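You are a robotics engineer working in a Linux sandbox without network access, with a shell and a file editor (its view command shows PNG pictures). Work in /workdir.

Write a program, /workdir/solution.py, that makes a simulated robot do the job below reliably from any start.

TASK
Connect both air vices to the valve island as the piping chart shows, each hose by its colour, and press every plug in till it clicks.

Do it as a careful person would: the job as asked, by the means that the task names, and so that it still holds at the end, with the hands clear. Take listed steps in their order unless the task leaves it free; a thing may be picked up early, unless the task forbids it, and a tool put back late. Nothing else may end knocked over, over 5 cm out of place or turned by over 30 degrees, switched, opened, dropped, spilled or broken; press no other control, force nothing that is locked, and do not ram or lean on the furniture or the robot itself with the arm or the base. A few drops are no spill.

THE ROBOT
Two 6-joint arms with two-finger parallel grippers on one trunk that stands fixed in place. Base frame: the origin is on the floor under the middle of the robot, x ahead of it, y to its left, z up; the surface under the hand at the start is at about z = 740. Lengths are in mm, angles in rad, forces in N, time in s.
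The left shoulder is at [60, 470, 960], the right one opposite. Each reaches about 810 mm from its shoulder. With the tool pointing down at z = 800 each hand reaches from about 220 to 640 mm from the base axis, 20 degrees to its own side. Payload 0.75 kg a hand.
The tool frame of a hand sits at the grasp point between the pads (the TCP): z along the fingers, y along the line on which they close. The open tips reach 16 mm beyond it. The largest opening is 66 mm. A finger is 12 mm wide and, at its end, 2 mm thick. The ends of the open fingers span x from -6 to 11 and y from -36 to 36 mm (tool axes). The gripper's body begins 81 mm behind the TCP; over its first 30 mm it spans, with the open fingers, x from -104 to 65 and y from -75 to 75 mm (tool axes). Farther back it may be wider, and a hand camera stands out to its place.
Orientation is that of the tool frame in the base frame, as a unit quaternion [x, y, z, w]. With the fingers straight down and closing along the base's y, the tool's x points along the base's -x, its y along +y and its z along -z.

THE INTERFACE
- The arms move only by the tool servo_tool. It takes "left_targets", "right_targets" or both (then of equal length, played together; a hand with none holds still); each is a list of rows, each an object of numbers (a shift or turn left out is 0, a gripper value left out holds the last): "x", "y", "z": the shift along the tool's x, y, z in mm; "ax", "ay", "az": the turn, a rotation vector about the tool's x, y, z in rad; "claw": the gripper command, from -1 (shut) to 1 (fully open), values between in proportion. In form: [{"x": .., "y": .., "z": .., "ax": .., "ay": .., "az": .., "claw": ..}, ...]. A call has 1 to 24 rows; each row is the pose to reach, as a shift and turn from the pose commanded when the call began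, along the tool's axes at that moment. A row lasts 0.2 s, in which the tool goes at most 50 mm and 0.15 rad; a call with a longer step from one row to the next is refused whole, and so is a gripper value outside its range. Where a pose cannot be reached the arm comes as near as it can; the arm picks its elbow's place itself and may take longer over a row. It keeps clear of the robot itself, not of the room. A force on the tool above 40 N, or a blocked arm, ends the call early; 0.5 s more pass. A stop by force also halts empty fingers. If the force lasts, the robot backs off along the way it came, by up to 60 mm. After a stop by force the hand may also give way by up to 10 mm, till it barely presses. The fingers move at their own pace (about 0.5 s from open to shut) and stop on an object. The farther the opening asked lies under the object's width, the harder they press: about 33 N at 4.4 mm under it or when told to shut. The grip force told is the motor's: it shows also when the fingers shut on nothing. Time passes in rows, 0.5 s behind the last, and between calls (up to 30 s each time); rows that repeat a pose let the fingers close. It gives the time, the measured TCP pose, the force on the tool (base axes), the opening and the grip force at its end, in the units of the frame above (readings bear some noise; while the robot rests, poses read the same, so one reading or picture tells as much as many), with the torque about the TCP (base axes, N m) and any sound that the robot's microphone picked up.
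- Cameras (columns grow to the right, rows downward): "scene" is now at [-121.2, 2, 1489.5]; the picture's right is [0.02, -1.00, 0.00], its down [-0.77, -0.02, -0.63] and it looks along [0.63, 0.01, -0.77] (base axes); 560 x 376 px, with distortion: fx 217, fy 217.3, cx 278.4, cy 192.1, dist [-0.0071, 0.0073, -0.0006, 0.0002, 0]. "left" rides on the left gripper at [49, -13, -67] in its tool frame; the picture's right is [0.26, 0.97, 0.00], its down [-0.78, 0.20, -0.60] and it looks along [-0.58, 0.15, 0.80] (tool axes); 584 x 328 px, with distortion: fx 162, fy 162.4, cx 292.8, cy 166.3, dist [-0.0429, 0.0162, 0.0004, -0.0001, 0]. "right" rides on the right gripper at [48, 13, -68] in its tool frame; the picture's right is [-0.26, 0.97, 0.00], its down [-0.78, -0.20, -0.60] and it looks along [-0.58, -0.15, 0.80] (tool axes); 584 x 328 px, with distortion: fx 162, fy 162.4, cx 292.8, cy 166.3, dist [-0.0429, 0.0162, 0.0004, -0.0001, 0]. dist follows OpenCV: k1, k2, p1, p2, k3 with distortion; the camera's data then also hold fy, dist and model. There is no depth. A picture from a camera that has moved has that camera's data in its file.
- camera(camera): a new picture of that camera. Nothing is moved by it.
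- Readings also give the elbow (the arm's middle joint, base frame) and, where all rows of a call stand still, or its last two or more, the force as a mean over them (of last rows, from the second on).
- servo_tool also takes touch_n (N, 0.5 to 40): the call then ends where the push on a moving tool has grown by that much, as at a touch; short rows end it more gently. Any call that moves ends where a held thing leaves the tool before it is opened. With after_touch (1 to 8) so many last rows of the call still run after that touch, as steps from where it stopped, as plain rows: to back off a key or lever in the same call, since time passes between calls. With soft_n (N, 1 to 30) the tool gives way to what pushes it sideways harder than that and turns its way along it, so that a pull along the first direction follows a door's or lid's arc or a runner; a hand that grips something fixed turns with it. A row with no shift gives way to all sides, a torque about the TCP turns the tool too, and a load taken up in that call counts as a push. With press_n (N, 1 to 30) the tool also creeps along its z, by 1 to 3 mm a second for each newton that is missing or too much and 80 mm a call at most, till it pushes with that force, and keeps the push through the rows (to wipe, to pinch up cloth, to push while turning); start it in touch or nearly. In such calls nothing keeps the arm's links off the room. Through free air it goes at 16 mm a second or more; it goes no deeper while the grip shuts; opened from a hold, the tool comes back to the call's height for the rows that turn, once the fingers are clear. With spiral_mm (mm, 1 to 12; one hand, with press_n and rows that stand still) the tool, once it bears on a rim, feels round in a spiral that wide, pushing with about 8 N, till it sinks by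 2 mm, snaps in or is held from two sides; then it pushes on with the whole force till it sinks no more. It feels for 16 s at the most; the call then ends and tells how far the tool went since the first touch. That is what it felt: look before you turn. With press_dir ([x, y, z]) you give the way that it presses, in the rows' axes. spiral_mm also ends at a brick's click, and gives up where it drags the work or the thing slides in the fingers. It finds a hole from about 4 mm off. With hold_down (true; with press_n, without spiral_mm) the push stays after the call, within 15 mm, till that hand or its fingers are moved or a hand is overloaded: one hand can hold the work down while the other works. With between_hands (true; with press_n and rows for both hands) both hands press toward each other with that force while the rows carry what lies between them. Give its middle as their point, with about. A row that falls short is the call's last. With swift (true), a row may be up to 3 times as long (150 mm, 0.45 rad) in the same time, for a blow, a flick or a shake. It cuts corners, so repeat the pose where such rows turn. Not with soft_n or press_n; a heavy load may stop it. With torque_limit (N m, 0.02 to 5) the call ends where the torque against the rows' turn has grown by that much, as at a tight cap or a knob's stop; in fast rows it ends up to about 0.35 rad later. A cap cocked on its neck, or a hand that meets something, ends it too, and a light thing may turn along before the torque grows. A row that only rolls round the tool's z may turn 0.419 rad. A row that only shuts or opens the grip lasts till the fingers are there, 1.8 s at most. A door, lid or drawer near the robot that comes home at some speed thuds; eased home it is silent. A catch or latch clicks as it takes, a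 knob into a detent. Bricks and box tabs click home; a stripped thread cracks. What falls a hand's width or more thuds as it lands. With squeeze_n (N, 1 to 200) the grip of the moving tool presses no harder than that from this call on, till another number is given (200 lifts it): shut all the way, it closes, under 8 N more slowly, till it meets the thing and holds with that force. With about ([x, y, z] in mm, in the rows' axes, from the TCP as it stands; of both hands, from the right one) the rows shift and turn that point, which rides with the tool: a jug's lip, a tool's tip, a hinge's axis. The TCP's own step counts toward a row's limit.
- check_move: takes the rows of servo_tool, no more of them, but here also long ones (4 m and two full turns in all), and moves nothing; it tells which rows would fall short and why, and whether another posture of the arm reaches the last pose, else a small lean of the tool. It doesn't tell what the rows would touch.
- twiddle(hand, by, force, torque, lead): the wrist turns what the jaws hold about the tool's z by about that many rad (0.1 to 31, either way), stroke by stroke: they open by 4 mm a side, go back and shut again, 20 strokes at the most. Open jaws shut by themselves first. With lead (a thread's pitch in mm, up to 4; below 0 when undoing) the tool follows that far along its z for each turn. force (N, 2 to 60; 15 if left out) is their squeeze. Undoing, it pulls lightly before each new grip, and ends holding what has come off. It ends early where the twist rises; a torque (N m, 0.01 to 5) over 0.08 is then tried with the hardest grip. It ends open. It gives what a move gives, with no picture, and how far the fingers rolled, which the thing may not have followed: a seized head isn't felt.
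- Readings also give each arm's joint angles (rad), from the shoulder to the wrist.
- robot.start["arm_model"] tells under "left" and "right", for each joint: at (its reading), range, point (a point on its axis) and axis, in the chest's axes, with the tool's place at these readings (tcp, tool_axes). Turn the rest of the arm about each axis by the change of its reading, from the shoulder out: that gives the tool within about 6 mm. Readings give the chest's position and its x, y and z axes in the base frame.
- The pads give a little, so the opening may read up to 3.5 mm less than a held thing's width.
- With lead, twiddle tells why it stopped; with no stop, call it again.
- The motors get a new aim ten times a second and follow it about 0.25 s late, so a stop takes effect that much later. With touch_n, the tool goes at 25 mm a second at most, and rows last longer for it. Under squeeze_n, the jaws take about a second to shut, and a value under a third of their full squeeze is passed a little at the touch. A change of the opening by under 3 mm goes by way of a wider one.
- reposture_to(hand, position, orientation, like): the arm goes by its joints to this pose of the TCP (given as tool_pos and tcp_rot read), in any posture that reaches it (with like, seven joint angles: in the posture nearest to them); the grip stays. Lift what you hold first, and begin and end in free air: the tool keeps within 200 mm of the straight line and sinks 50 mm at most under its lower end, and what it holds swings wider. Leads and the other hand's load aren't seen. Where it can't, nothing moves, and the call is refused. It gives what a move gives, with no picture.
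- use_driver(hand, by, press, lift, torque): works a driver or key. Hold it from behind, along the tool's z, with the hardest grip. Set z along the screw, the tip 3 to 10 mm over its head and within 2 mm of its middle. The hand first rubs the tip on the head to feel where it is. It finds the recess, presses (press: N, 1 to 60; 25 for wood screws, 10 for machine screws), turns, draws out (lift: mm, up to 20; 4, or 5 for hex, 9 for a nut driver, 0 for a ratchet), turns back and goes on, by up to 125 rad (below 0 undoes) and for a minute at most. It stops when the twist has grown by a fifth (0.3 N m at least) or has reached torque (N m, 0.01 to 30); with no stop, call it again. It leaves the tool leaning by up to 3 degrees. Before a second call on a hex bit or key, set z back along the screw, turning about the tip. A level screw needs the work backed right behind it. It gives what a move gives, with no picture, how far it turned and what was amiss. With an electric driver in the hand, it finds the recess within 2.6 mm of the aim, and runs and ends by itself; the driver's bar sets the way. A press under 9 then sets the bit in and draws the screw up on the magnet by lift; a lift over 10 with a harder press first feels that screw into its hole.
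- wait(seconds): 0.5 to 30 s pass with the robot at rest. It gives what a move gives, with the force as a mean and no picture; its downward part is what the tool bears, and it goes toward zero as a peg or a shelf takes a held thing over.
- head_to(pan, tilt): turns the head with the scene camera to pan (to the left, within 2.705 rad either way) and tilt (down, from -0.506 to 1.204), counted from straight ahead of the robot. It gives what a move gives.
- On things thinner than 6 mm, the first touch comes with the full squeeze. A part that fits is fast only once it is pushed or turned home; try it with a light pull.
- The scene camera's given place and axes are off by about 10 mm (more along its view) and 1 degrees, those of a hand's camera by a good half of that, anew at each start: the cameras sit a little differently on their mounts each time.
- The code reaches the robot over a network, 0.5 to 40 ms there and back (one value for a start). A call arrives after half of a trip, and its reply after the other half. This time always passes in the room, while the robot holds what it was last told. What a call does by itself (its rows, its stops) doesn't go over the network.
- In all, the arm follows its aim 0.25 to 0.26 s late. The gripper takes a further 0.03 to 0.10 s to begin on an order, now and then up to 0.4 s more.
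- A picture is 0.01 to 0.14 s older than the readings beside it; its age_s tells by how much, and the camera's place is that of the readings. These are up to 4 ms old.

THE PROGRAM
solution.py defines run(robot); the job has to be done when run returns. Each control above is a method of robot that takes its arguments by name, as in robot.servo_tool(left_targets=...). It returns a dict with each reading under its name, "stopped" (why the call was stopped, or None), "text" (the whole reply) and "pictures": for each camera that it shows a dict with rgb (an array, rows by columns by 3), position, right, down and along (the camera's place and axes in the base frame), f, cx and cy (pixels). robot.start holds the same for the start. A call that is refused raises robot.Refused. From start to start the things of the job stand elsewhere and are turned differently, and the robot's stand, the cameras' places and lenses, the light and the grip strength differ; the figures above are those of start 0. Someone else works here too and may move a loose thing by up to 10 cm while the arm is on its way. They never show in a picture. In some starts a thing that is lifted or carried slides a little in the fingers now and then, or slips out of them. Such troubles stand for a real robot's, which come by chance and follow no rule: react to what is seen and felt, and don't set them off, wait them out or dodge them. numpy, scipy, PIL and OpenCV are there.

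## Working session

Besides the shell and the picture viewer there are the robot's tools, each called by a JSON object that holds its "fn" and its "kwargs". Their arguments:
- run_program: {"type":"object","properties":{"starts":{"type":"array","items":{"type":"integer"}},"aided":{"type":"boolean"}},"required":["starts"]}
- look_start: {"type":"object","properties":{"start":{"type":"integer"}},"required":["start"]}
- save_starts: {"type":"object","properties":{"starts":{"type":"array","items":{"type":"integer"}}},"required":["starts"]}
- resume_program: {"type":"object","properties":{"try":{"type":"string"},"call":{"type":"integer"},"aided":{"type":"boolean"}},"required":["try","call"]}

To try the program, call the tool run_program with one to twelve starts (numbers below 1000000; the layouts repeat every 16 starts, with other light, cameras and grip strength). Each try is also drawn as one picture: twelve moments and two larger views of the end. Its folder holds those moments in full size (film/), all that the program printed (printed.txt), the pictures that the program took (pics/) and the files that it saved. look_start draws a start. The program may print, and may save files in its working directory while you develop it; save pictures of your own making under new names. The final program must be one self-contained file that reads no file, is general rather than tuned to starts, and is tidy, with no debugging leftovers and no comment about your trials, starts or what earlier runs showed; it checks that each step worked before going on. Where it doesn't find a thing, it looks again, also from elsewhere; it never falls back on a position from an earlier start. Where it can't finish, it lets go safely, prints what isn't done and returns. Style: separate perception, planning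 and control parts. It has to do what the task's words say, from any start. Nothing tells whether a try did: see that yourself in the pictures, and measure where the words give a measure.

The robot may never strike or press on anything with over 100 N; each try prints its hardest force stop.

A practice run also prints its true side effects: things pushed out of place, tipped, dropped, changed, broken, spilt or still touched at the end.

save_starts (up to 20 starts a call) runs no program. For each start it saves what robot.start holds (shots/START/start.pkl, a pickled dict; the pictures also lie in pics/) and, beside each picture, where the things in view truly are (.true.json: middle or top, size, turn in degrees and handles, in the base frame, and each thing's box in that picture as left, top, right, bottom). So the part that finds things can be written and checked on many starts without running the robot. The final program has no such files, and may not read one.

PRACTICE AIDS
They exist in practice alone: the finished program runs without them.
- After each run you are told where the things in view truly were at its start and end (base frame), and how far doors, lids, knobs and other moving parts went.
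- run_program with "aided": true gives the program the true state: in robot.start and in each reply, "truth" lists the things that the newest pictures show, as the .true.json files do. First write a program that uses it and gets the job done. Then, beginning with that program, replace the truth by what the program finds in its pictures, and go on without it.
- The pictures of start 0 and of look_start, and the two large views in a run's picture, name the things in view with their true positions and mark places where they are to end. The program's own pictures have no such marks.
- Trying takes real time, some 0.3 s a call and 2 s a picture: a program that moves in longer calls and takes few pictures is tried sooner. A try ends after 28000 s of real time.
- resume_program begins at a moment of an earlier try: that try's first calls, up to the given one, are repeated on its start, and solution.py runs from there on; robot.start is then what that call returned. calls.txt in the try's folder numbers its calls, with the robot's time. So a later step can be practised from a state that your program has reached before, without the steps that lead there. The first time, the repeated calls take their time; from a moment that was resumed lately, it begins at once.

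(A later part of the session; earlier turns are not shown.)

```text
[577 p164 t1037] hold held [ 1.26 -0.   11.9 ] lean 35.1 y -0.00 world [512.52 -10.49 838.5 ] tilt 0 true[506. -16. 839.] tilt 2 match 0.77 w 16.1
[577 p164 t1037] mouth shift [0.12 0.1  0.05] at [512.96 -10.06 801.05]
[583 p164 t1050] over tip-mouth(fwd,left,up) [-1.68  0.48  0.38] tilt 1 w 16.1
[584 p164 t1058] felt tip-mouth(fwd,left,up) [ 4.62 -0.28 -6.69] tilt 2 w 15.0 F [-3.0, 2.2, 1.6] click False the left tool went since the first touch: [3.8, 0.3, -7.0] stopped in row 4 (left hand): it sank and bears again, or is held from two 
    call 586 servo_tool ['heard: snap']
[586 p164 t1060] pressed tip-mouth(fwd,left,up) [  4.59  -0.16 -12.08] tilt 2 w 15.0 F [3.9, -4.5, 13.9] click True 
A blue plug has clicked into A2.
[612 p173 t1092] look views 9 seated [0.88, 0.79, 0.9, 0.88, 0.91, 0.88, 0.89, 0.88] b0.58 CLAMP 1 A1 | b0.70 CLAMP 2 A2 | y0.67 OPEN 1 B1 | y0.68 B2 OPEN 2
All four hoses are connected.

start 7: the program ran to its end; ended at 767 s after 447 calls; force stops 0; side effects: none; picture: runs/017_start7/film.png
truly, at the start (base frame, mm): blue air hose middle [303.0, 119.0, 746.0]; blue hose plug middle [322.0, 328.0, 748.0], turned -175.0 degrees; blue hose plug middle [216.0, -69.0, 749.0], turned -127.0 degrees; yellow air hose middle [272.0, 44.0, 744.0]; yellow hose plug middle [239.0, 254.0, 748.0], turned -145.0 degrees; yellow hose plug middle [299.0, -167.0, 748.0], turned -130.0 degrees; blue air hose middle [374.0, 112.0, 744.0]; blue hose plug middle [388.0, 325.0, 748.0], turned -152.0 degrees; blue hose plug middle [361.0, -100.0, 748.0], turned -130.0 degrees; yellow air hose middle [401.0, -86.0, 744.0]; yellow hose plug middle [428.0, 125.0, 748.0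], turned -156.0 degrees; yellow hose plug middle [373.0, -298.0, 748.0], turned -155.0 degrees; piping chart middle [718.0, -102.0, 873.0], turned -91.0 degrees
truly, at the end (base frame, mm): blue air hose middle [518.0, 133.0, 934.0]; blue hose plug middle [511.0, 215.0, 836.0], turned -64.0 degrees; blue hose plug middle [510.0, 88.0, 813.0], turned 148.0 degrees; yellow air hose middle [512.0, 165.0, 918.0]; yellow hose plug middle [510.0, 295.0, 836.0], turned 99.0 degrees; yellow hose plug middle [510.0, 37.0, 814.0], turned 180.0 degrees; blue air hose middle [514.0, -102.0, 932.0]; blue hose plug middle [510.0, -16.0, 814.0], turned 29.0 degrees; blue hose plug middle [510.0, -195.0, 835.0], turned -149.0 degrees; yellow air hose middle [519.0, -166.0, 929.0]; yellow hose plug middle [511.0, -68.0, 814.0], turned 33.0 degrees; yellow hose plug middle [510.0, -275.0, 835.0], turned -122.0 degrees
d,left,up) [-0.12  0.36  5.56] tilt 0 w 17.3
    call 377 servo_tool ['heard: snap']
[377 p115 t666] felt tip-mouth(fwd,left,up) [ 0.43 -0.25 -9.57] tilt 2 w 17.3 F [-4.1, 5.9, 0.6] click True the left tool went since the first touch: [-0.3, 0.1, -5.0] stopped in row 4 (left hand): it sank and bears again, or is held from two 
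[377 p115 t666] pressed tip-mouth(fwd,left,up) [ 0.43 -0.25 -9.57] tilt 2 w 17.3 F [-4.1, 5.9, 0.6] click True the left tool went since the first touch: [-0.3, 0.1, -5.0] stopped in row 4 (left hand): it sank and bears again, or is held from two 
A yellow plug has clicked into B1.
[403 p124 t696] look views 9 seated [0.89, 0.89, 0.89, 0.8, 0.9, 0.91, 0.91] b0.66 A1 CLAMP 1 | b0.76 A2 CLAMP 2 | y0.78 B1 [296 240 755]51 | y0.70 B2 OPEN 2
[403 p124 t696] step yellow [296. 240. 755.] -> OPEN 1 left lean 35 side [-0.63  0.1   0.77] w 34.0 reach 11.0 heading 10 cost 0.6
[405 p125 t703] aim [296.76 240.68 754.75] tilt 51 ax [-0.71  0.34 -0.62] true[300. 239. 755.] tilt 54 match 0.80 rev 0.57
[408 p126 t708] aim [296.91 240.85 755.27] tilt 51 ax [-0.71  0.33 -0.63] true[300. 239. 755.] tilt 54 match 0.85 rev 0.71
[410 p126 t712] down err(tool) [3.45 1.07 0.33] dz -0.4 reach 11.0 lean 35 w 34.0
[411 p126 t713] shut held [ 1.1  -0.    8.52] lean 35.3 y -0.00 w 15.2
[416 p127 t723] hold held [-0.29 -0.   10.78] lean 35.3 y -0.00 world [508.72 298.32 875.64] tilt 0 true[513. 296. 875.] tilt 2 match 0.80 w 15.0
[418 p128 t725] hold held [-0.18 -0.   10.61] lean 35.3 y -0.00 world [506.68 297.58 861.08] tilt 0 true[511. 295. 861.] tilt 2 match 0.82 w 15.0
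[418 p128 t725] mouth shift [-0.13  0.11  0.2 ] at [505.95 298.19 823.2 ]
[420 p128 t730] over tip-mouth(fwd,left,up) [-0.19  0.22  5.43] tilt 0 w 15.0
    call 421 servo_tool ['heard: snap']
[421 p128 t738] felt tip-mouth(fwd,left,up) [ 0.55 -0.13 -9.55] tilt 1 w 15.0 F [-2.0, 0.9, 1.8] click True the left tool went since the first touch: [-0.2, -0.3, -5.0] stopped in row 4 (left hand): it sank and bears again, or is held from two 
[421 p128 t738] pressed tip-mouth(fwd,left,up) [ 0.55 -0.13 -9.55] tilt 1 w 15.0 F [-2.0, 0.9, 1.8] click True the left tool went since the first touch: [-0.2, -0.3, -5.0] stopped in row 4 (left hand): it sank and bears again, or is held from two 
A yellow plug has clicked into OPEN 1.
[447 p137 t767] look views 9 seated [0.9, 0.89, 0.89, 0.89, 0.92, 0.9, 0.91, 0.91] b0.65 A1 CLAMP 1 | b0.79 A2 CLAMP 2 | y0.75 B1 OPEN 1 | y0.71 B2 OPEN 2
All four hoses are connected.

start 8: the program ran to its end; ended at 1695 s after 901 calls; force stops 1, the hardest at 40 N; side effects: none; picture: runs/017_start8/film.png
truly, at the start (base frame, mm): blue air hose middle [346.0, 218.0, 744.0]; blue hose plug middle [361.0, 431.0, 748.0], turned -152.0 degrees; blue hose plug middle [331.0, 6.0, 748.0], turned -130.0 degrees; yellow air hose middle [379.0, -59.0, 744.0]; yellow hose plug middle [376.0, 153.0, 748.0], turned -148.0 degrees; yellow hose plug middle [382.0, -273.0, 748.0], turned -147.0 degrees; blue air hose middle [462.0, 171.0, 744.0]; blue hose plug middle [442.0, 383.0, 748.0], turned 129.0 degrees; blue hose plug middle [481.0, -41.0, 748.0], turned -166.0 degrees; yellow air hose middle [441.0, -61.0, 744.0]; yellow hose plug middle [432.0, 152.0, 748.0], turned -174.0 degrees; yellow hose plug middle [437.0, -274.0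, 748.0], turned 168.0 degrees
truly, at the end (base frame, mm): blue air hose middle [551.0, -58.0, 930.0]; blue hose plug middle [560.0, 34.0, 813.0], turned -12.0 degrees; blue hose plug middle [559.0, -145.0, 835.0], turned 93.0 degrees; yellow air hose middle [540.0, -97.0, 913.0]; yellow hose plug middle [560.0, -18.0, 813.0], turned -59.0 degrees; yellow hose plug middle [560.0, -225.0, 835.0], turned -33.0 degrees; blue air hose middle [567.0, 190.0, 935.0]; blue hose plug middle [560.0, 265.0, 836.0], turned -58.0 degrees; blue hose plug middle [559.0, 138.0, 814.0], turned -90.0 degrees; yellow air hose middle [550.0, 207.0, 917.0]; yellow hose plug middle [560.0, 345.0, 835.0], turned -79.0 degrees; yellow hose plug middle [559.0, 86.0, 813.0], turned 91.0 degrees
75.51] tilt 0 true[ 560. -145.  877.] tilt 27 match 0.69 w 15.1
[798 p213 t1509] hold held [4.07 0.   4.76] lean 25.3 y 0.00 world [ 563.95 -141.12  859.84] tilt 0 true[ 563. -145.  861.] tilt 27 match 0.66 w 15.1
[798 p213 t1509] mouth shift [-0.47 -0.13 -0.23] at [ 564.59 -140.51  822.77]
[799 p213 t1511] over tip-mouth(fwd,left,up) [-0.35 -0.11  6.54] tilt 0 w 15.1
[800 p213 t1530] felt tip-mouth(fwd,left,up) [ 12.2    2.29 -11.95] tilt 3 w 15.1 F [-2.8, -1.2, 11.9] click False the right tool went since the first touch: [7.6, 1.1, -2.3]
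Setback: the plug did not click home.
[853 p230 t1597] look views 17 seated [0.94, 0.95, 0.92, 0.89, 0.93, 0.92, 0.88] b0.78 A2 [ 345 -168  755]51 | b0.66 CLAMP 1 A1 | y0.77 OPEN 1 B1 | y0.69 B2 OPEN 2
[853 p230 t1597] step blue [ 345. -168.  755.] -> CLAMP 2 right lean 25 side [-0.69 -0.18  0.7 ] w 34.0 reach 11.0 heading 5 cost 3.0
[855 p231 t1615] aim [ 345.09 -167.58  754.67] tilt 51 ax [-0.48 -0.6  -0.63] true[ 340. -171.  756.] tilt 53 match 0.82 rev 0.64
[858 p232 t1620] aim [ 344.87 -167.29  755.39] tilt 51 ax [-0.48 -0.6  -0.64] true[ 340. -171.  756.] tilt 53 match 0.71 rev 0.56
[862 p232 t1628] down err(tool) [ 2.94 -0.02  0.11] dz -0.9 reach 11.0 lean 25 w 33.9
[863 p232 t1630] shut held [ 2.45 -0.    7.7 ] lean 25.0 y 0.00 w 17.1
[868 p233 t1640] hold held [0.55 0.   8.51] lean 25.0 y 0.00 world [ 565.17 -140.21  875.04] tilt 0 true[ 559. -145.  875.] tilt 4 match 0.81 w 17.1
[870 p234 t1642] hold held [0.49 0.   8.54] lean 25.0 y 0.00 world [ 566.56 -140.24  863.57] tilt 1 true[ 561. -145.  864.] tilt 3 match 0.81 w 17.1
[870 p234 t1642] mouth shift [-0.4   0.03 -0.2 ] at [ 564.66 -140.35  822.8 ]
[874 p234 t1650] over tip-mouth(fwd,left,up) [-0.14  0.02  6.61] tilt 0 w 17.1
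    call 875 servo_tool ['heard: snap']
[875 p234 t1663] felt tip-mouth(fwd,left,up) [  3.23   0.37 -11.92] tilt 2 w 15.1 F [-3.1, -2.2, 2.0] click True the right tool went since the first touch: [0.2, 0.3, -9.3] stopped in row 4 (right hand): it sank and bears again, or is held from two
[875 p234 t1663] pressed tip-mouth(fwd,left,up) [  3.23   0.37 -11.92] tilt 2 w 15.1 F [-3.1, -2.2, 2.0] click True the right tool went since the first touch: [0.2, 0.3, -9.3] stopped in row 4 (right hand): it sank and bears again, or is held from two
A blue plug has clicked into CLAMP 2.
[901 p243 t1695] look views 9 seated [0.88, 0.89, 0.86, 0.86, 0.88, 0.87, 0.9, 0.9] b0.70 CLAMP 2 A2 | y0.66 OPEN 1 B1 | y0.67 B2 OPEN 2
All four hoses are connected.

start 10: the program ran to its end; ended at 831 s after 476 calls; force stops 0; side effects: none; picture: runs/017_start10/film.png
truly, at the start (base frame, mm): blue air hose middle [327.0, 118.0, 744.0]; blue hose plug middle [359.0, 329.0, 748.0], turned -156.0 degrees; blue hose plug middle [294.0, -92.0, 748.0], turned -136.0 degrees; yellow air hose middle [332.0, 20.0, 744.0]; yellow hose plug middle [365.0, 231.0, 748.0], turned 82.0 degrees; yellow hose plug middle [300.0, -191.0, 748.0], turned 160.0 degrees; blue air hose middle [415.0, 144.0, 744.0]; blue hose plug middle [459.0, 350.0, 748.0], turned -56.0 degrees; blue hose plug middle [414.0, -68.0, 748.0], turned -157.0 degrees; yellow air hose middle [424.0, 64.0, 747.0]; yellow hose plug middle [315.0, 246.0, 749.0], turned -53.0 degrees; yellow hose plug middle [493.0, -135.0, 748.0], turned 32.0 degrees
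truly, at the end (base frame, mm): blue air hose middle [558.0, -51.0, 931.0]; blue hose plug middle [559.0, 34.0, 814.0], turned 90.0 degrees; blue hose plug middle [560.0, -145.0, 835.0], turned -171.0 degrees; yellow air hose middle [565.0, -117.0, 929.0]; yellow hose plug middle [560.0, -18.0, 814.0], turned -7.0 degrees; yellow hose plug middle [560.0, -225.0, 836.0], turned -121.0 degrees; blue air hose middle [561.0, 187.0, 935.0]; blue hose plug middle [560.0, 265.0, 836.0], turned -19.0 degrees; blue hose plug middle [560.0, 138.0, 814.0], turned 153.0 degrees; yellow air hose middle [567.0, 211.0, 919.0]; yellow hose plug middle [560.0, 345.0, 835.0], turned -63.0 degrees; yellow hose plug middle [559.0, 87.0, 814.0], turned -126.0 degrees
6.8
[390 p115 t698] hold held [ 2.23  0.   11.92] lean 35.1 y -0.00 world [ 560.31 -146.45  861.26] tilt 0 true[ 558. -144.  861.] tilt 4 match 0.71 w 16.8
[390 p115 t698] mouth shift [0.46 0.04 0.13] at [ 560.71 -147.4   823.13]
[393 p115 t704] over tip-mouth(fwd,left,up) [ 0.4  -0.11  5.52] tilt 0 w 16.8
[394 p115 t707] felt tip-mouth(fwd,left,up) [ 2.66  0.27 -6.  ] tilt 1 w 16.8 F [-3.5, -1.3, 1.9] click False the right tool went since the first touch: [1.3, 0.4, -6.3] stopped in row 4 (right hand): it sank and bears again, or is held from two
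    call 397 servo_tool ['heard: snap']
[397 p115 t711] pressed tip-mouth(fwd,left,up) [  1.14  -0.45 -11.5 ] tilt 1 w 16.8 F [3.6, 1.2, 17.5] click True 
A blue plug has clicked into CLAMP 2.
[423 p124 t741] look views 9 seated [0.86, 0.89, 0.88, 0.81, 0.88, 0.9, 0.91] b0.65 [440 116 758]49 CLAMP 2 | b0.54 A1 CLAMP 1 | y0.46 B1 OPEN 1 | y0.53 B2 OPEN 2
[423 p124 t741] step blue [440. 116. 758.] -> A2 left lean 35 side [-0.56  0.41  0.72] w 34.0 reach 11.0 heading 0 cost 2.7
[425 p125 t753] aim [440.51 115.1  756.72] tilt 48 ax [-0.37  0.64 -0.67] true[440. 119. 757.] tilt 49 match 0.81 rev 0.66
[428 p126 t758] aim [440.77 115.58 757.38] tilt 48 ax [-0.37  0.64 -0.67] true[440. 119. 757.] tilt 49 match 0.84 rev 0.68
[432 p126 t766] down err(tool) [ 0.9  -0.03 -0.07] dz -0.1 reach 11.0 lean 35 w 33.9
[433 p126 t767] shut held [ 4.2  -0.    8.75] lean 35.0 y -0.00 w 15.7
[438 p127 t778] hold held [ 2.41 -0.   11.64] lean 35.0 y -0.00 world [563.79  31.4  852.74] tilt 0 true[561.  35. 854.] tilt 2 match 0.76 w 14.7
[440 p128 t780] hold held [ 1.03 -0.   14.3 ] lean 35.0 y -0.00 world [564.82  31.26 838.5 ] tilt 0 true[559.  35. 840.] tilt 2 match 0.74 w 14.7
[440 p128 t780] mouth shift [-0.23 -0.25 -0.3 ] at [560.57  30.88 800.7 ]
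[446 p128 t793] over tip-mouth(fwd,left,up) [-0.49  0.06  2.47] tilt 0 w 14.7
[447 p128 t796] felt tip-mouth(fwd,left,up) [ 3.24  0.02 -5.48] tilt 1 w 14.7 F [-2.7, 5.1, 0.9] click False the left tool went since the first touch: [2.1, -0.2, -5.8] stopped in row 4 (left hand): it sank and bears again, or is held from two 
    call 450 servo_tool ['heard: snap']
[450 p128 t799] pressed tip-mouth(fwd,left,up) [  3.93   0.27 -11.  ] tilt 1 w 14.7 F [5.5, -7.7, 20.7] click True 
A blue plug has clicked into A2.
[476 p137 t831] look views 9 seated [0.86, 0.89, 0.88, 0.84, 0.9, 0.88, 0.91, 0.91] b0.52 A1 CLAMP 1 | b0.50 CLAMP 2 A2 | y0.45 B1 OPEN 1 | y0.55 B2 OPEN 2
All four hoses are connected.

start 11: the program ran to its end; ended at 888 s after 506 calls; force stops 0; side effects: none; picture: runs/017_start11/film.png
truly, at the start (base frame, mm): blue air hose middle [262.0, 28.0, 744.0]; blue hose plug middle [281.0, 240.0, 748.0], turned -154.0 degrees; blue hose plug middle [242.0, -184.0, 748.0], turned -132.0 degrees; yellow air hose middle [323.0, -186.0, 744.0]; yellow hose plug middle [331.0, 27.0, 748.0], turned -151.0 degrees; yellow hose plug middle [315.0, -399.0, 748.0], turned -150.0 degrees; blue air hose middle [390.0, -32.0, 744.0]; blue hose plug middle [390.0, 181.0, 748.0], turned -148.0 degrees; blue hose plug middle [388.0, -245.0, 748.0], turned -127.0 degrees; yellow air hose middle [419.0, -155.0, 744.0]; yellow hose plug middle [409.0, 57.0, 748.0], turned -146.0 degrees; yellow hose plug middle [428.0, -368.0, 748.0], turned -146.0 degrees; piping chart middle [729.0, -131.0, 873.0], turned -94.0 degrees
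truly, at the end (base frame, mm): blue air hose middle [518.0, 36.0, 934.0]; blue hose plug middle [510.0, 115.0, 835.0], turned -70.0 degrees; blue hose plug middle [510.0, -12.0, 813.0], turned 149.0 degrees; yellow air hose middle [512.0, -266.0, 929.0]; yellow hose plug middle [509.0, -168.0, 814.0], turned 28.0 degrees; yellow hose plug middle [510.0, -375.0, 835.0], turned -136.0 degrees; blue air hose middle [514.0, -200.0, 932.0]; blue hose plug middle [510.0, -116.0, 814.0], turned 14.0 degrees; blue hose plug middle [510.0, -295.0, 837.0], turned -127.0 degrees; yellow air hose middle [510.0, 59.0, 919.0]; yellow hose plug middle [510.0, 195.0, 835.0], turned -34.0 degrees; yellow hose plug middle [511.0, -64.0, 815.0], turned -169.0 degrees
 11.02] lean 15.1 y -0.00 world [511.46 184.7  861.77] tilt 0 true[510. 193. 861.] tilt 1 match 0.74 w 17.0
[423 p132 t746] mouth shift [0.85 0.57 0.71] at [512.   186.49 823.71]
[429 p132 t758] over tip-mouth(fwd,left,up) [0.44 0.01 6.11] tilt 0 w 17.0
[430 p132 t771] felt tip-mouth(fwd,left,up) [ 0.48 -0.13 -9.07] tilt 3 w 14.9 F [-0.6, -0.7, 0.8] click False the left tool went since the first touch: [-1.3, 0.3, -6.8] stopped in row 4 (left hand): it sank and bears again, or is held from two 
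    call 432 servo_tool ['heard: snap']
[432 p132 t774] pressed tip-mouth(fwd,left,up) [  0.31   0.21 -11.26] tilt 2 w 14.9 F [0.2, 1.3, 17.3] click True 
A yellow plug has clicked into OPEN 1.
[458 p141 t805] look views 9 seated [0.9, 0.89, 0.63, 0.9, 0.87, 0.89, 0.86] b0.69 A1 CLAMP 1 | y0.76 OPEN 1 [437 -96 756]45
[458 p141 t805] step yellow [437. -96. 756.] -> B1 right lean 35 side [-0.87 -0.04  0.5 ] w 34.0 reach 11.0 heading 0 cost 2.9
[460 p142 t814] aim [436.83 -95.38 757.51] tilt 46 ax [-0.38 -0.6  -0.7 ] true[440. -87. 758.] tilt 45 match 0.85 rev 0.69
[463 p143 t819] aim [436.57 -94.43 757.5 ] tilt 45 ax [-0.38 -0.59 -0.71] true[440. -87. 758.] tilt 45 match 0.81 rev 0.66
[465 p143 t823] down err(tool) [ 0.66  0.24 -0.01] dz -0.3 reach 11.0 lean 35 w 33.9
[466 p143 t825] shut held [3.96 0.   8.41] lean 35.1 y 0.00 w 17.0
[470 p144 t832] hold held [3.03 0.   9.02] lean 35.1 y 0.00 world [507.97 -74.01 851.81] tilt 0 true[511. -64. 852.] tilt 1 match 0.74 w 17.0
[472 p145 t834] hold held [ 3.18 -0.    8.82] lean 35.1 y 0.00 world [508.14 -72.86 841.12] tilt 0 true[511. -63. 841.] tilt 1 match 0.74 w 17.0
[472 p145 t834] mouth shift [-0.51  0.59 -0.39] at [507.2  -73.13 800.61]
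[478 p145 t847] over tip-mouth(fwd,left,up) [ 0.29 -0.38  6.48] tilt 0 w 17.0
    call 479 servo_tool ['heard: snap']
[479 p145 t858] felt tip-mouth(fwd,left,up) [ 1.91 -0.28 -9.5 ] tilt 2 w 16.6 F [-3.3, -5.3, 1.5] click True the right tool went since the first touch: [1.1, -0.4, -5.4] stopped in row 4 (right hand): it sank and bears again, or is held from two
[479 p145 t858] pressed tip-mouth(fwd,left,up) [ 1.91 -0.28 -9.5 ] tilt 2 w 16.6 F [-3.3, -5.3, 1.5] click True the right tool went since the first touch: [1.1, -0.4, -5.4] stopped in row 4 (right hand): it sank and bears again, or is held from two
A yellow plug has clicked into B1.
[505 p154 t888] look views 9 seated [0.9, 0.89, 0.9, 0.89, 0.9, 0.87, 0.89, 0.86] b0.68 CLAMP 1 A1 | y0.75 OPEN 1 B1
All four hoses are connected.

start 12: the program ran to its end; ended at 912 s after 531 calls; force stops 0; side effects: none; picture: runs/017_start12/film.png
truly, at the start (base frame, mm): blue air hose middle [247.0, 52.0, 744.0]; blue hose plug middle [261.0, 264.0, 748.0], turned -152.0 degrees; blue hose plug middle [232.0, -161.0, 748.0], turned -130.0 degrees; yellow air hose middle [348.0, -34.0, 744.0]; yellow hose plug middle [324.0, 177.0, 748.0], turned -167.0 degrees; yellow hose plug middle [372.0, -246.0, 748.0], turned 175.0 degrees; blue air hose middle [354.0, 49.0, 744.0]; blue hose plug middle [333.0, 261.0, 748.0], turned -170.0 degrees; blue hose plug middle [375.0, -163.0, 748.0], turned 174.0 degrees; yellow air hose middle [411.0, -43.0, 744.0]; yellow hose plug middle [404.0, 170.0, 748.0], turned -147.0 degrees; yellow hose plug middle [419.0, -256.0, 748.0], turned -146.0 degrees; piping chart middle [701.0, -110.0, 873.0], turned -94.0 degrees
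truly, at the end (base frame, mm): blue air hose middle [505.0, 141.0, 935.0]; blue hose plug middle [509.0, 215.0, 836.0], turned 13.0 degrees; blue hose plug middle [510.0, 88.0, 813.0], turned 90.0 degrees; yellow air hose middle [512.0, -165.0, 930.0]; yellow hose plug middle [509.0, -68.0, 814.0], turned 31.0 degrees; yellow hose plug middle [510.0, -275.0, 836.0], turned -97.0 degrees; blue air hose middle [512.0, -103.0, 932.0]; blue hose plug middle [511.0, -16.0, 814.0], turned 30.0 degrees; blue hose plug middle [510.0, -195.0, 835.0], turned -155.0 degrees; yellow air hose middle [519.0, 159.0, 919.0]; yellow hose plug middle [510.0, 295.0, 836.0], turned -57.0 degrees; yellow hose plug middle [510.0, 36.0, 813.0], turned -152.0 degrees
(fwd,left,up) [-0.28  0.41  5.41] tilt 0 w 16.7
    call 458 servo_tool ['heard: snap']
[458 p134 t798] felt tip-mouth(fwd,left,up) [ -0.17  -0.1  -11.34] tilt 3 w 15.0 F [-2.6, 2.2, 1.1] click True the left tool went since the first touch: [-1.4, 0.4, -8.8] stopped in row 4 (left hand): it sank and bears again, or is held from two 
[458 p134 t798] pressed tip-mouth(fwd,left,up) [ -0.17  -0.1  -11.34] tilt 3 w 15.0 F [-2.6, 2.2, 1.1] click True the left tool went since the first touch: [-1.4, 0.4, -8.8] stopped in row 4 (left hand): it sank and bears again, or is held from two 
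A blue plug has clicked into CLAMP 1.
[484 p143 t829] look views 9 seated [0.74, 0.9, 0.78, 0.91, 0.88, 0.79, 0.9] b0.74 CLAMP 1 [341 -25 756]48 | b0.75 CLAMP 2 A2 | y0.72 OPEN 1 B1 | y0.67 B2 OPEN 2
[484 p143 t829] step blue [341. -25. 756.] -> A1 left lean 25 side [-0.65 -0.24  0.73] w 34.0 reach 11.0 heading 0 cost 2.9
[486 p144 t842] aim [341.18 -24.69 756.16] tilt 48 ax [-0.6  -0.42 -0.68] true[341. -22. 757.] tilt 49 match 0.86 rev 0.69
[489 p145 t845] aim [340.83 -24.56 757.09] tilt 48 ax [-0.61 -0.42 -0.67] true[341. -22. 757.] tilt 49 match 0.87 rev 0.70
[493 p145 t853] down err(tool) [-0.34  0.3   0.68] dz -0.6 reach 11.0 lean 25 w 34.0
[494 p145 t855] shut held [3.73 0.   6.96] lean 25.0 y 0.00 w 15.0
[498 p146 t862] hold held [ 3.39 -0.    8.11] lean 25.0 y 0.00 world [513.02  84.68 852.56] tilt 0 true[512.  90. 853.] tilt 1 match 0.77 w 14.8
[500 p147 t864] hold held [ 3.19 -0.    8.44] lean 25.0 y 0.00 world [511.16  81.94 839.99] tilt 0 true[510.  87. 840.] tilt 1 match 0.77 w 14.8
[500 p147 t864] mouth shift [0.07 0.28 0.07] at [511.05  83.25 801.07]
[504 p147 t872] over tip-mouth(fwd,left,up) [0.03 0.26 5.56] tilt 0 w 14.8
    call 505 servo_tool ['heard: snap']
[505 p147 t881] felt tip-mouth(fwd,left,up) [  0.55  -0.11 -11.48] tilt 2 w 14.8 F [-1.9, 0.0, 1.3] click True the left tool went since the first touch: [-0.3, 0.1, -8.2] stopped in row 4 (left hand): it sank and bears again, or is held from two 
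[505 p147 t881] pressed tip-mouth(fwd,left,up) [  0.55  -0.11 -11.48] tilt 2 w 14.8 F [-1.9, 0.0, 1.3] click True the left tool went since the first touch: [-0.3, 0.1, -8.2] stopped in row 4 (left hand): it sank and bears again, or is held from two 
A blue plug has clicked into A1.
[531 p156 t912] look views 9 seated [0.86, 0.91, 0.88, 0.89, 0.91, 0.88, 0.79, 0.89] b0.75 CLAMP 1 A1 | b0.77 CLAMP 2 A2 | y0.64 B1 OPEN 1 | y0.67 B2 OPEN 2
All four hoses are connected.

start 13: the program ran to its end; ended at 1311 s after 738 calls; force stops 0; side effects: none; picture: runs/017_start13/film.png
truly, at the start (base frame, mm): blue air hose middle [285.0, 82.0, 744.0]; blue hose plug middle [305.0, 294.0, 748.0], turned 150.0 degrees; blue hose plug middle [262.0, -130.0, 748.0], turned 39.0 degrees; yellow air hose middle [363.0, 85.0, 744.0]; yellow hose plug middle [403.0, 293.0, 748.0], turned 166.0 degrees; yellow hose plug middle [288.0, -113.0, 748.0], turned -5.0 degrees; blue air hose middle [338.0, -25.0, 746.0]; blue hose plug middle [322.0, 187.0, 748.0], turned 167.0 degrees; blue hose plug middle [350.0, -238.0, 748.0], turned 20.0 degrees; yellow air hose middle [408.0, -17.0, 744.0]; yellow hose plug middle [417.0, 196.0, 748.0], turned -151.0 degrees; yellow hose plug middle [400.0, -230.0, 748.0], turned -150.0 degrees
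truly, at the end (base frame, mm): blue air hose middle [502.0, 136.0, 934.0]; blue hose plug middle [510.0, 215.0, 835.0], turned 2.0 degrees; blue hose plug middle [509.0, 88.0, 813.0], turned 115.0 degrees; yellow air hose middle [511.0, -167.0, 930.0]; yellow hose plug middle [509.0, -68.0, 813.0], turned -12.0 degrees; yellow hose plug middle [510.0, -275.0, 836.0], turned -98.0 degrees; blue air hose middle [511.0, -101.0, 933.0]; blue hose plug middle [509.0, -16.0, 814.0], turned -18.0 degrees; blue hose plug middle [510.0, -195.0, 836.0], turned -110.0 degrees; yellow air hose middle [515.0, 160.0, 919.0]; yellow hose plug middle [510.0, 295.0, 836.0], turned -55.0 degrees; yellow hose plug middle [510.0, 36.0, 813.0], turned -136.0 degrees
5 w 17.0
[653 p184 t1179] hold held [ 1.02 -0.   12.33] lean 35.1 y 0.00 world [518.04 209.85 860.27] tilt 0 true[507. 215. 860.] tilt 6 match 0.66 w 17.0
[653 p184 t1179] mouth shift [0.89 0.25 0.51] at [518.58 210.21 823.51]
[655 p184 t1183] over tip-mouth(fwd,left,up) [-0.44 -0.24  6.25] tilt 0 w 17.0
[656 p184 t1194] felt tip-mouth(fwd,left,up) [ 5.86 -0.05 -5.29] tilt 1 w 17.0 F [-2.7, 2.5, 1.4] click False the left tool went since the first touch: [5.1, 1.8, -6.0] stopped in row 4 (left hand): it sank and bears again, or is held from two 
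    call 660 servo_tool ['heard: snap']
[660 p184 t1199] pressed tip-mouth(fwd,left,up) [  3.9    0.69 -11.56] tilt 1 w 17.0 F [1.3, -0.8, 23.7] click True 
A blue plug has clicked into CLAMP 1.
[686 p193 t1229] look views 9 seated [0.89, 0.89, 0.78, 0.9, 0.77, 0.79, 0.92] b0.66 [426 -89 754]53 CLAMP 1 | b0.65 A2 CLAMP 2 | y0.59 B1 OPEN 1 | y0.73 B2 OPEN 2
[686 p193 t1229] step blue [426. -89. 754.] -> A1 left lean 35 side [-0.81 -0.17  0.56] w 34.0 reach 6.9 heading 0 cost 3.6
[688 p194 t1239] aim [425.22 -88.28 754.64] tilt 53 ax [-0.26 -0.75 -0.61] true[423. -85. 755.] tilt 56 match 0.83 rev 0.67
[692 p195 t1245] aim [424.78 -88.46 755.51] tilt 52 ax [-0.27 -0.75 -0.61] true[423. -86. 755.] tilt 54 match 0.85 rev 0.70
[699 p195 t1259] down err(tool) [-0.29 -1.35  0.57] dz 0.4 reach 9.3 lean 35 w 34.1
[700 p195 t1260] shut held [4.42 0.   9.44] lean 34.7 y 0.00 w 17.0
[704 p196 t1268] hold held [-0.17 -0.   16.18] lean 34.7 y 0.00 world [522.2   83.95 851.22] tilt 0 true[511.  89. 852.] tilt 2 match 0.74 w 17.0
[706 p197 t1270] hold held [ 0.48 -0.   15.23] lean 34.7 y 0.00 world [514.63  81.72 838.07] tilt 0 true[505.  87. 838.] tilt 1 match 0.76 w 17.0
[706 p197 t1270] mouth shift [0.17 0.72 0.13] at [516.19  83.47 801.13]
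[708 p197 t1274] over tip-mouth(fwd,left,up) [0.01 0.24 6.38] tilt 0 w 17.0
[709 p197 t1278] felt tip-mouth(fwd,left,up) [ 2.22  0.17 -5.86] tilt 1 w 17.0 F [-1.2, 1.5, -0.3] click False the left tool went since the first touch: [1.6, -0.1, -6.2] stopped in row 4 (left hand): it sank and bears again, or is held from two 
    call 712 servo_tool ['heard: snap']
[712 p197 t1281] pressed tip-mouth(fwd,left,up) [  2.92   0.65 -10.67] tilt 1 w 17.0 F [10.4, -11.6, 16.7] click True 
A blue plug has clicked into A1.
[738 p206 t1311] look views 9 seated [0.89, 0.91, 0.87, 0.88, 0.9, 0.87, 0.79, 0.92] b0.61 A1 CLAMP 1 | b0.65 CLAMP 2 A2 | y0.54 B1 OPEN 1 | y0.73 B2 OPEN 2
All four hoses are connected.

start 14: the program ran to its end; ended at 1132 s after 626 calls; force stops 0; side effects: none; picture: runs/017_start14/film.png
truly, at the start (base frame, mm): blue air hose middle [324.0, 143.0, 744.0]; blue hose plug middle [321.0, 356.0, 748.0], turned -148.0 degrees; blue hose plug middle [326.0, -70.0, 748.0], turned -126.0 degrees; yellow air hose middle [345.0, -10.0, 744.0]; yellow hose plug middle [357.0, 203.0, 748.0], turned -152.0 degrees; yellow hose plug middle [334.0, -222.0, 748.0], turned -151.0 degrees; blue air hose middle [406.0, 143.0, 744.0]; blue hose plug middle [403.0, 356.0, 748.0], turned -147.0 degrees; blue hose plug middle [410.0, -70.0, 748.0], turned -125.0 degrees; yellow air hose middle [451.0, 44.0, 744.0]; yellow hose plug middle [457.0, 257.0, 748.0], turned -150.0 degrees; yellow hose plug middle [446.0, -169.0, 748.0], turned -149.0 degrees; piping chart middle [795.0, 108.0, 873.0], turned -93.0 degrees
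truly, at the end (base frame, mm): blue air hose middle [564.0, -52.0, 932.0]; blue hose plug middle [560.0, 34.0, 813.0], turned 29.0 degrees; blue hose plug middle [561.0, -145.0, 836.0], turned -147.0 degrees; yellow air hose middle [567.0, -117.0, 928.0]; yellow hose plug middle [560.0, -18.0, 813.0], turned 30.0 degrees; yellow hose plug middle [560.0, -225.0, 835.0], turned -110.0 degrees; blue air hose middle [563.0, 189.0, 934.0]; blue hose plug middle [561.0, 265.0, 835.0], turned 6.0 degrees; blue hose plug middle [560.0, 138.0, 813.0], turned 149.0 degrees; yellow air hose middle [570.0, 208.0, 918.0]; yellow hose plug middle [560.0, 345.0, 835.0], turned -38.0 degrees; yellow hose plug middle [561.0, 86.0, 814.0], turned 153.0 degrees
[ 562. -145.  859.] tilt 3 match 0.77 w 16.8
[546 p142 t1000] mouth shift [ 0.77 -0.68  0.97] at [ 572.6  -140.96  823.97]
[552 p142 t1012] over tip-mouth(fwd,left,up) [ 0.14 -0.97  5.53] tilt 0 w 16.5
[553 p142 t1023] felt tip-mouth(fwd,left,up) [ 1.74  0.91 -6.54] tilt 2 w 14.7 F [-1.6, 1.2, 2.8] click False the right tool went since the first touch: [0.1, 0.3, -3.9] stopped in row 4 (right hand): it sank and bears again, or is held from two
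    call 555 servo_tool ['heard: snap']
[555 p142 t1025] pressed tip-mouth(fwd,left,up) [ 1.16 -0.04 -9.71] tilt 2 w 14.7 F [8.7, 6.3, 13.2] click True 
A blue plug has clicked into CLAMP 2.
[581 p151 t1055] look views 9 seated [0.85, 0.9, 0.87, 0.64, 0.84, 0.88, 0.87] b0.67 [461 125 758]48 CLAMP 2 | y0.55 B1 OPEN 1 | y0.54 B2 OPEN 2
[581 p151 t1055] step blue [461. 125. 758.] -> A2 left lean 35 side [-0.62  0.34  0.71] w 34.0 reach 11.0 heading 0 cost 2.7
[583 p152 t1064] aim [462.23 125.43 757.07] tilt 47 ax [-0.45  0.57 -0.68] true[454. 121. 757.] tilt 47 match 0.74 rev 0.56
[586 p153 t1069] aim [462.33 125.35 756.74] tilt 46 ax [-0.45  0.56 -0.69] true[454. 121. 757.] tilt 47 match 0.82 rev 0.66
[588 p153 t1073] down err(tool) [ 0.93  0.52 -1.74] dz 1.6 reach 11.0 lean 35 w 33.9
[589 p153 t1074] shut held [ 3.7  -0.   10.09] lean 34.8 y 0.00 w 15.0
[594 p154 t1084] hold held [ 3.44 -0.    8.82] lean 34.8 y 0.00 world [568.71  39.61 851.36] tilt 0 true[560.  34. 851.] tilt 0 match 0.76 w 15.0
[596 p155 t1086] hold held [3.6  0.   8.37] lean 34.8 y 0.00 world [568.96  39.02 842.22] tilt 0 true[561.  33. 842.] tilt 1 match 0.75 w 15.0
[596 p155 t1086] mouth shift [-0.22  1.14 -0.12] at [569.45  40.17 800.88]
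[599 p155 t1093] over tip-mouth(fwd,left,up) [ 0.32 -0.19  6.4 ] tilt 0 w 15.0
    call 600 servo_tool ['heard: snap']
[600 p155 t1102] felt tip-mouth(fwd,left,up) [  0.23  -0.72 -10.85] tilt 2 w 14.7 F [5.9, -12.2, 0.0] click True the left tool went since the first touch: [-0.1, -0.2, -8.5] stopped in row 4 (left hand): it sank and bears again, or is held from two 
[600 p155 t1102] pressed tip-mouth(fwd,left,up) [  0.23  -0.72 -10.85] tilt 2 w 14.7 F [5.9, -12.2, 0.0] click True the left tool went since the first touch: [-0.1, -0.2, -8.5] stopped in row 4 (left hand): it sank and bears again, or is held from two 
A blue plug has clicked into A2.
[626 p164 t1132] look views 9 seated [0.85, 0.9, 0.88, 0.82, 0.85, 0.84, 0.88, 0.87] b0.61 CLAMP 2 A2 | y0.56 B1 OPEN 1 | y0.58 B2 OPEN 2
All four hoses are connected.

start 15: the program ran to its end; ended at 1153 s after 659 calls; force stops 0; side effects: none; picture: runs/017_start15/film.png
truly, at the start (base frame, mm): blue air hose middle [336.0, 228.0, 744.0]; blue hose plug middle [385.0, 436.0, 748.0], turned 155.0 degrees; blue hose plug middle [276.0, 24.0, 748.0], turned 156.0 degrees; yellow air hose middle [326.0, -7.0, 745.0]; yellow hose plug middle [307.0, 205.0, 749.0], turned -80.0 degrees; yellow hose plug middle [326.0, -220.0, 748.0], turned -179.0 degrees; blue air hose middle [355.0, 74.0, 746.0]; blue hose plug middle [326.0, 286.0, 749.0], turned -81.0 degrees; blue hose plug middle [372.0, -138.0, 748.0], turned 148.0 degrees; yellow air hose middle [417.0, 151.0, 744.0]; yellow hose plug middle [427.0, 363.0, 748.0], turned 164.0 degrees; yellow hose plug middle [426.0, -62.0, 748.0], turned -177.0 degrees
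truly, at the end (base frame, mm): blue air hose middle [522.0, 245.0, 934.0]; blue hose plug middle [510.0, 315.0, 835.0], turned 51.0 degrees; blue hose plug middle [510.0, 188.0, 813.0], turned -179.0 degrees; yellow air hose middle [512.0, -66.0, 929.0]; yellow hose plug middle [510.0, 32.0, 813.0], turned 15.0 degrees; yellow hose plug middle [510.0, -175.0, 835.0], turned -115.0 degrees; blue air hose middle [513.0, 4.0, 931.0]; blue hose plug middle [509.0, 84.0, 813.0], turned 120.0 degrees; blue hose plug middle [510.0, -95.0, 835.0], turned -170.0 degrees; yellow air hose middle [514.0, 260.0, 920.0]; yellow hose plug middle [510.0, 395.0, 836.0], turned -53.0 degrees; yellow hose plug middle [510.0, 136.0, 814.0], turned -151.0 degrees
36] over tip-mouth(fwd,left,up) [0.07 0.5  5.67] tilt 0 w 16.8
    call 588 servo_tool ['heard: snap']
[588 p167 t1047] felt tip-mouth(fwd,left,up) [  1.49  -0.11 -10.21] tilt 1 w 16.8 F [-0.9, 0.5, 1.5] click True the left tool went since the first touch: [0.3, 0.2, -5.2] stopped in row 4 (left hand): it sank and bears again, or is held from two 
[588 p167 t1047] pressed tip-mouth(fwd,left,up) [  1.49  -0.11 -10.21] tilt 1 w 16.8 F [-0.9, 0.5, 1.5] click True the left tool went since the first touch: [0.3, 0.2, -5.2] stopped in row 4 (left hand): it sank and bears again, or is held from two 
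A yellow plug has clicked into OPEN 1.
[614 p176 t1076] look views 9 seated [0.86, 0.88, 0.61, 0.88, 0.9, 0.89, 0.91] b0.70 CLAMP 2 A2 | y0.59 [419 143 758]42 OPEN 1 | y0.75 B2 OPEN 2
[614 p176 t1076] step yellow [419. 143. 758.] -> B1 left lean 35 side [-0.72 -0.24  0.65] w 34.0 reach 11.0 heading 5 cost 2.2
[616 p177 t1086] aim [418.94 143.6  758.82] tilt 42 ax [-0.56 -0.36 -0.74] true[427. 142. 759.] tilt 41 match 0.83 rev 0.64
[619 p178 t1092] aim [418.25 143.66 759.72] tilt 42 ax [-0.56 -0.37 -0.74] true[427. 142. 759.] tilt 41 match 0.82 rev 0.66
[621 p178 t1097] down err(tool) [-1.57 -2.95 -1.46] dz 2.1 reach 11.0 lean 35 w 33.6
[622 p178 t1098] shut held [5.63 0.   9.91] lean 34.7 y 0.00 w 16.4
[626 p179 t1106] hold held [ 4.82 -0.   11.61] lean 34.7 y 0.00 world [503.63 137.79 853.21] tilt 0 true[512. 136. 854.] tilt 2 match 0.69 w 16.4
[628 p180 t1108] hold held [ 4.75 -0.   11.85] lean 34.7 y 0.00 world [503.58 137.44 839.64] tilt 0 true[512. 136. 840.] tilt 2 match 0.71 w 16.4
[628 p180 t1108] mouth shift [-1.03  0.3  -0.12] at [501.76 138.29 800.88]
[632 p180 t1116] over tip-mouth(fwd,left,up) [ 0.35 -0.19  6.59] tilt 0 w 16.4
    call 633 servo_tool ['heard: snap']
[633 p180 t1123] felt tip-mouth(fwd,left,up) [  1.76  -0.35 -10.79] tilt 2 w 15.1 F [-1.4, 1.1, 1.5] click True the left tool went since the first touch: [-0.2, 0.5, -5.6] stopped in row 4 (left hand): it sank and bears again, or is held from two 
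[633 p180 t1123] pressed tip-mouth(fwd,left,up) [  1.76  -0.35 -10.79] tilt 2 w 15.1 F [-1.4, 1.1, 1.5] click True the left tool went since the first touch: [-0.2, 0.5, -5.6] stopped in row 4 (left hand): it sank and bears again, or is held from two 
A yellow plug has clicked into B1.
[659 p189 t1153] look views 9 seated [0.85, 0.89, 0.91, 0.88, 0.87, 0.9, 0.89, 0.91] b0.69 A2 CLAMP 2 | y0.63 OPEN 1 B1 | y0.77 B2 OPEN 2
All four hoses are connected.

start 1: the program ran to its end; ended at 1064 s after 625 calls; force stops 0; side effects: none; picture: runs/017_start1/film.png
truly, at the start (base frame, mm): blue air hose middle [285.0, 138.0, 744.0]; blue hose plug middle [309.0, 349.0, 748.0], turned -155.0 degrees; blue hose plug middle [261.0, -74.0, 748.0], turned -133.0 degrees; yellow air hose middle [320.0, -74.0, 744.0]; yellow hose plug middle [296.0, 138.0, 748.0], turned 144.0 degrees; yellow hose plug middle [347.0, -285.0, 748.0], turned 146.0 degrees; blue air hose middle [345.0, 14.0, 746.0]; blue hose plug middle [368.0, 226.0, 748.0], turned 20.0 degrees; blue hose plug middle [299.0, -193.0, 749.0], turned -107.0 degrees; yellow air hose middle [404.0, -52.0, 744.0]; yellow hose plug middle [385.0, 160.0, 748.0], turned -145.0 degrees; yellow hose plug middle [423.0, -265.0, 748.0], turned -143.0 degrees; piping chart middle [763.0, 48.0, 873.0], turned -92.0 degrees
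truly, at the end (base frame, mm): blue air hose middle [513.0, -103.0, 931.0]; blue hose plug middle [510.0, -16.0, 813.0], turned 44.0 degrees; blue hose plug middle [510.0, -195.0, 835.0], turned -175.0 degrees; yellow air hose middle [516.0, -166.0, 929.0]; yellow hose plug middle [510.0, -68.0, 813.0], turned 25.0 degrees; yellow hose plug middle [511.0, -274.0, 836.0], turned -120.0 degrees; blue air hose middle [513.0, 136.0, 934.0]; blue hose plug middle [510.0, 216.0, 835.0], turned -60.0 degrees; blue hose plug middle [509.0, 88.0, 814.0], turned 146.0 degrees; yellow air hose middle [506.0, 160.0, 919.0]; yellow hose plug middle [510.0, 295.0, 835.0], turned -58.0 degrees; yellow hose plug middle [509.0, 36.0, 814.0], turned -128.0 degrees
tch 0.77 w 17.0
[543 p153 t928] mouth shift [ 0.48 -0.26  0.68] at [ 515.62 -195.45  823.68]
[549 p153 t939] over tip-mouth(fwd,left,up) [0.76 1.32 7.19] tilt 0 w 17.0
[550 p153 t945] felt tip-mouth(fwd,left,up) [ 0.27  0.43 -5.84] tilt 2 w 17.0 F [1.2, -0.1, -2.3] click False the right tool went since the first touch: [-1.6, -0.9, -6.2] stopped in row 4 (right hand): it sank and bears again, or is held from two
    call 552 servo_tool ['heard: snap']
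[552 p153 t948] pressed tip-mouth(fwd,left,up) [ -0.65   0.15 -11.08] tilt 1 w 17.0 F [4.0, 0.3, 11.8] click True 
A blue plug has clicked into CLAMP 2.
[578 p162 t978] look views 9 seated [0.88, 0.79, 0.88, 0.88, 0.7, 0.91, 0.78] b0.77 CLAMP 2 [411  56 758]44 | b0.61 A1 CLAMP 1 | y0.64 OPEN 1 B1 | y0.72 B2 OPEN 2
[578 p162 t978] step blue [411.  56. 758.] -> A2 left lean 35 side [-0.67  0.31  0.67] w 34.0 reach 11.0 heading 0 cost 2.6
[580 p163 t990] aim [411.04  56.28 758.12] tilt 44 ax [-0.49  0.5  -0.72] true[406.  56. 758.] tilt 44 match 0.80 rev 0.63
[583 p164 t994] aim [410.69  56.33 758.43] tilt 45 ax [-0.51  0.49 -0.71] true[406.  56. 758.] tilt 44 match 0.74 rev 0.60
[585 p164 t999] down err(tool) [-0.08  0.67  0.42] dz -0.3 reach 11.0 lean 35 w 34.0
[586 p164 t1000] shut held [ 5.64 -0.    8.62] lean 34.8 y -0.00 w 16.6
[590 p165 t1008] hold held [ 3.28 -0.   11.03] lean 34.8 y -0.00 world [519.99 -15.64 856.04] tilt 0 true[513. -16. 857.] tilt 1 match 0.77 w 16.6
[592 p166 t1010] hold held [3.95 0.   9.54] lean 34.8 y -0.00 world [514.57 -16.45 839.4 ] tilt 0 true[509. -16. 840.] tilt 1 match 0.76 w 16.6
[592 p166 t1010] mouth shift [-0.66  0.53 -0.02] at [514.8  -15.52 800.98]
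[598 p166 t1023] over tip-mouth(fwd,left,up) [ 0.75 -0.8   9.98] tilt 1 w 16.6
    call 599 servo_tool ['heard: snap']
[599 p166 t1032] felt tip-mouth(fwd,left,up) [  0.8   -0.59 -11.46] tilt 2 w 16.3 F [-1.5, 0.4, 1.0] click True the left tool went since the first touch: [0.0, 0.2, -7.2] stopped in row 4 (left hand): it sank and bears again, or is held from two 
[599 p166 t1032] pressed tip-mouth(fwd,left,up) [  0.8   -0.59 -11.46] tilt 2 w 16.3 F [-1.5, 0.4, 1.0] click True the left tool went since the first touch: [0.0, 0.2, -7.2] stopped in row 4 (left hand): it sank and bears again, or is held from two 
A blue plug has clicked into A2.
[625 p175 t1064] look views 9 seated [0.87, 0.78, 0.9, 0.88, 0.91, 0.88, 0.91, 0.9] b0.60 A1 CLAMP 1 | b0.76 CLAMP 2 A2 | y0.67 B1 OPEN 1 | y0.72 OPEN 2 B2
All four hoses are connected.
```

```bash
cd /workdir; for d in runs/017_*; do echo "== $d"; grep -E "Setback|Stopped|Not done|stopped in|thud|HOSE|-> \[" $d/printed.txt | grep -v "felt\|pressed" | cut -c1-150; done
```

```text
== runs/017_start1
Setback: the left arm was stopped: stopped in row 1 (left hand): the held thing left the tool; the commanded pose is now the measured one.
Setback: the left arm was stopped: stopped in row 2 (left hand): the held thing left the tool; the commanded pose is now the measured one.
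== runs/017_start10
== runs/017_start11
Setback: a move of the right arm was refused: row 1 steps farther than a row can; nothing moved.
== runs/017_start12
Setback: the left arm was stopped: stopped in row 1 (left hand): the held thing left the tool; the commanded pose is now the measured one.
== runs/017_start13
Setback: the right arm was stopped: stopped in row 2 (right hand): the held thing left the tool; the commanded pose is now the measured one.
Setback: the plug did not click home.
Setback: the plug did not click home.
== runs/017_start14
Setback: the plug did not click home.
== runs/017_start15
Setback: the plug did not click home.
[325 p97 t570] step yellow [509. 167. 796.] -> [355.  51. 754.] left HOSE lean 25 side [-0.42  0.5   0.76] w 34.0 reach 11.0 heading 0 cost 5.8
Setback: the plug cannot be gripped as it lies.
== runs/017_start3
== runs/017_start4
Setback: the right arm was stopped: stopped in row 2 (right hand): the held thing left the tool; the commanded pose is now the measured one.
Setback: a move of the left arm was refused: row 1 steps farther than a row can; nothing moved.
Setback: a move of the left arm was refused: row 1 steps farther than a row can; nothing moved.
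Setback: a move of the left arm was refused: row 1 steps farther than a row can; nothing moved.
Setback: a move of the left arm was refused: row 1 steps farther than a row can; nothing moved.
Setback: a move of the left arm was refused: row 1 steps farther than a row can; nothing moved.
Setback: a move of the left arm was refused: row 1 steps farther than a row can; nothing moved.
Setback: a move of the left arm was refused: row 1 steps farther than a row can; nothing moved.
Setback: a move of the left arm was refused: row 1 steps farther than a row can; nothing moved.
[793 p253 t1149] step blue [363.  69. 755.] -> [309. 134. 757.] right lean 25 side [-0.39 -0.52  0.76] w 34.0 reach 11.0 heading 0 cost 9.0
Setback: there is no way on with this grip.
[858 p272 t1245] step blue [361.  61. 755.] -> [310. 133. 757.] right lean 25 side [-0.27 -0.59  0.76] w 34.0 reach 11.0 heading 0 cost 10.6
== runs/017_start5
Setback: the plug did not click home.
[475 p136 t852] step blue [ 228. -189.  748.] -> [ 312. -179.  748.] right lean 15 side [0.33 0.01 0.94] w 34.0 reach 4.3 heading 0 cost 6.5
== runs/017_start7
== runs/017_start8
Setback: the plug did not click home.
Setback: the plug has slipped out of the fingers.
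    call 389 servo_tool ['stopped in row 3 (right hand): the force on the tool passed its limit at 40 N (the readings are from after the stop); the co
Setback: the plug did not click home.
Setback: the plug did not click home.
```

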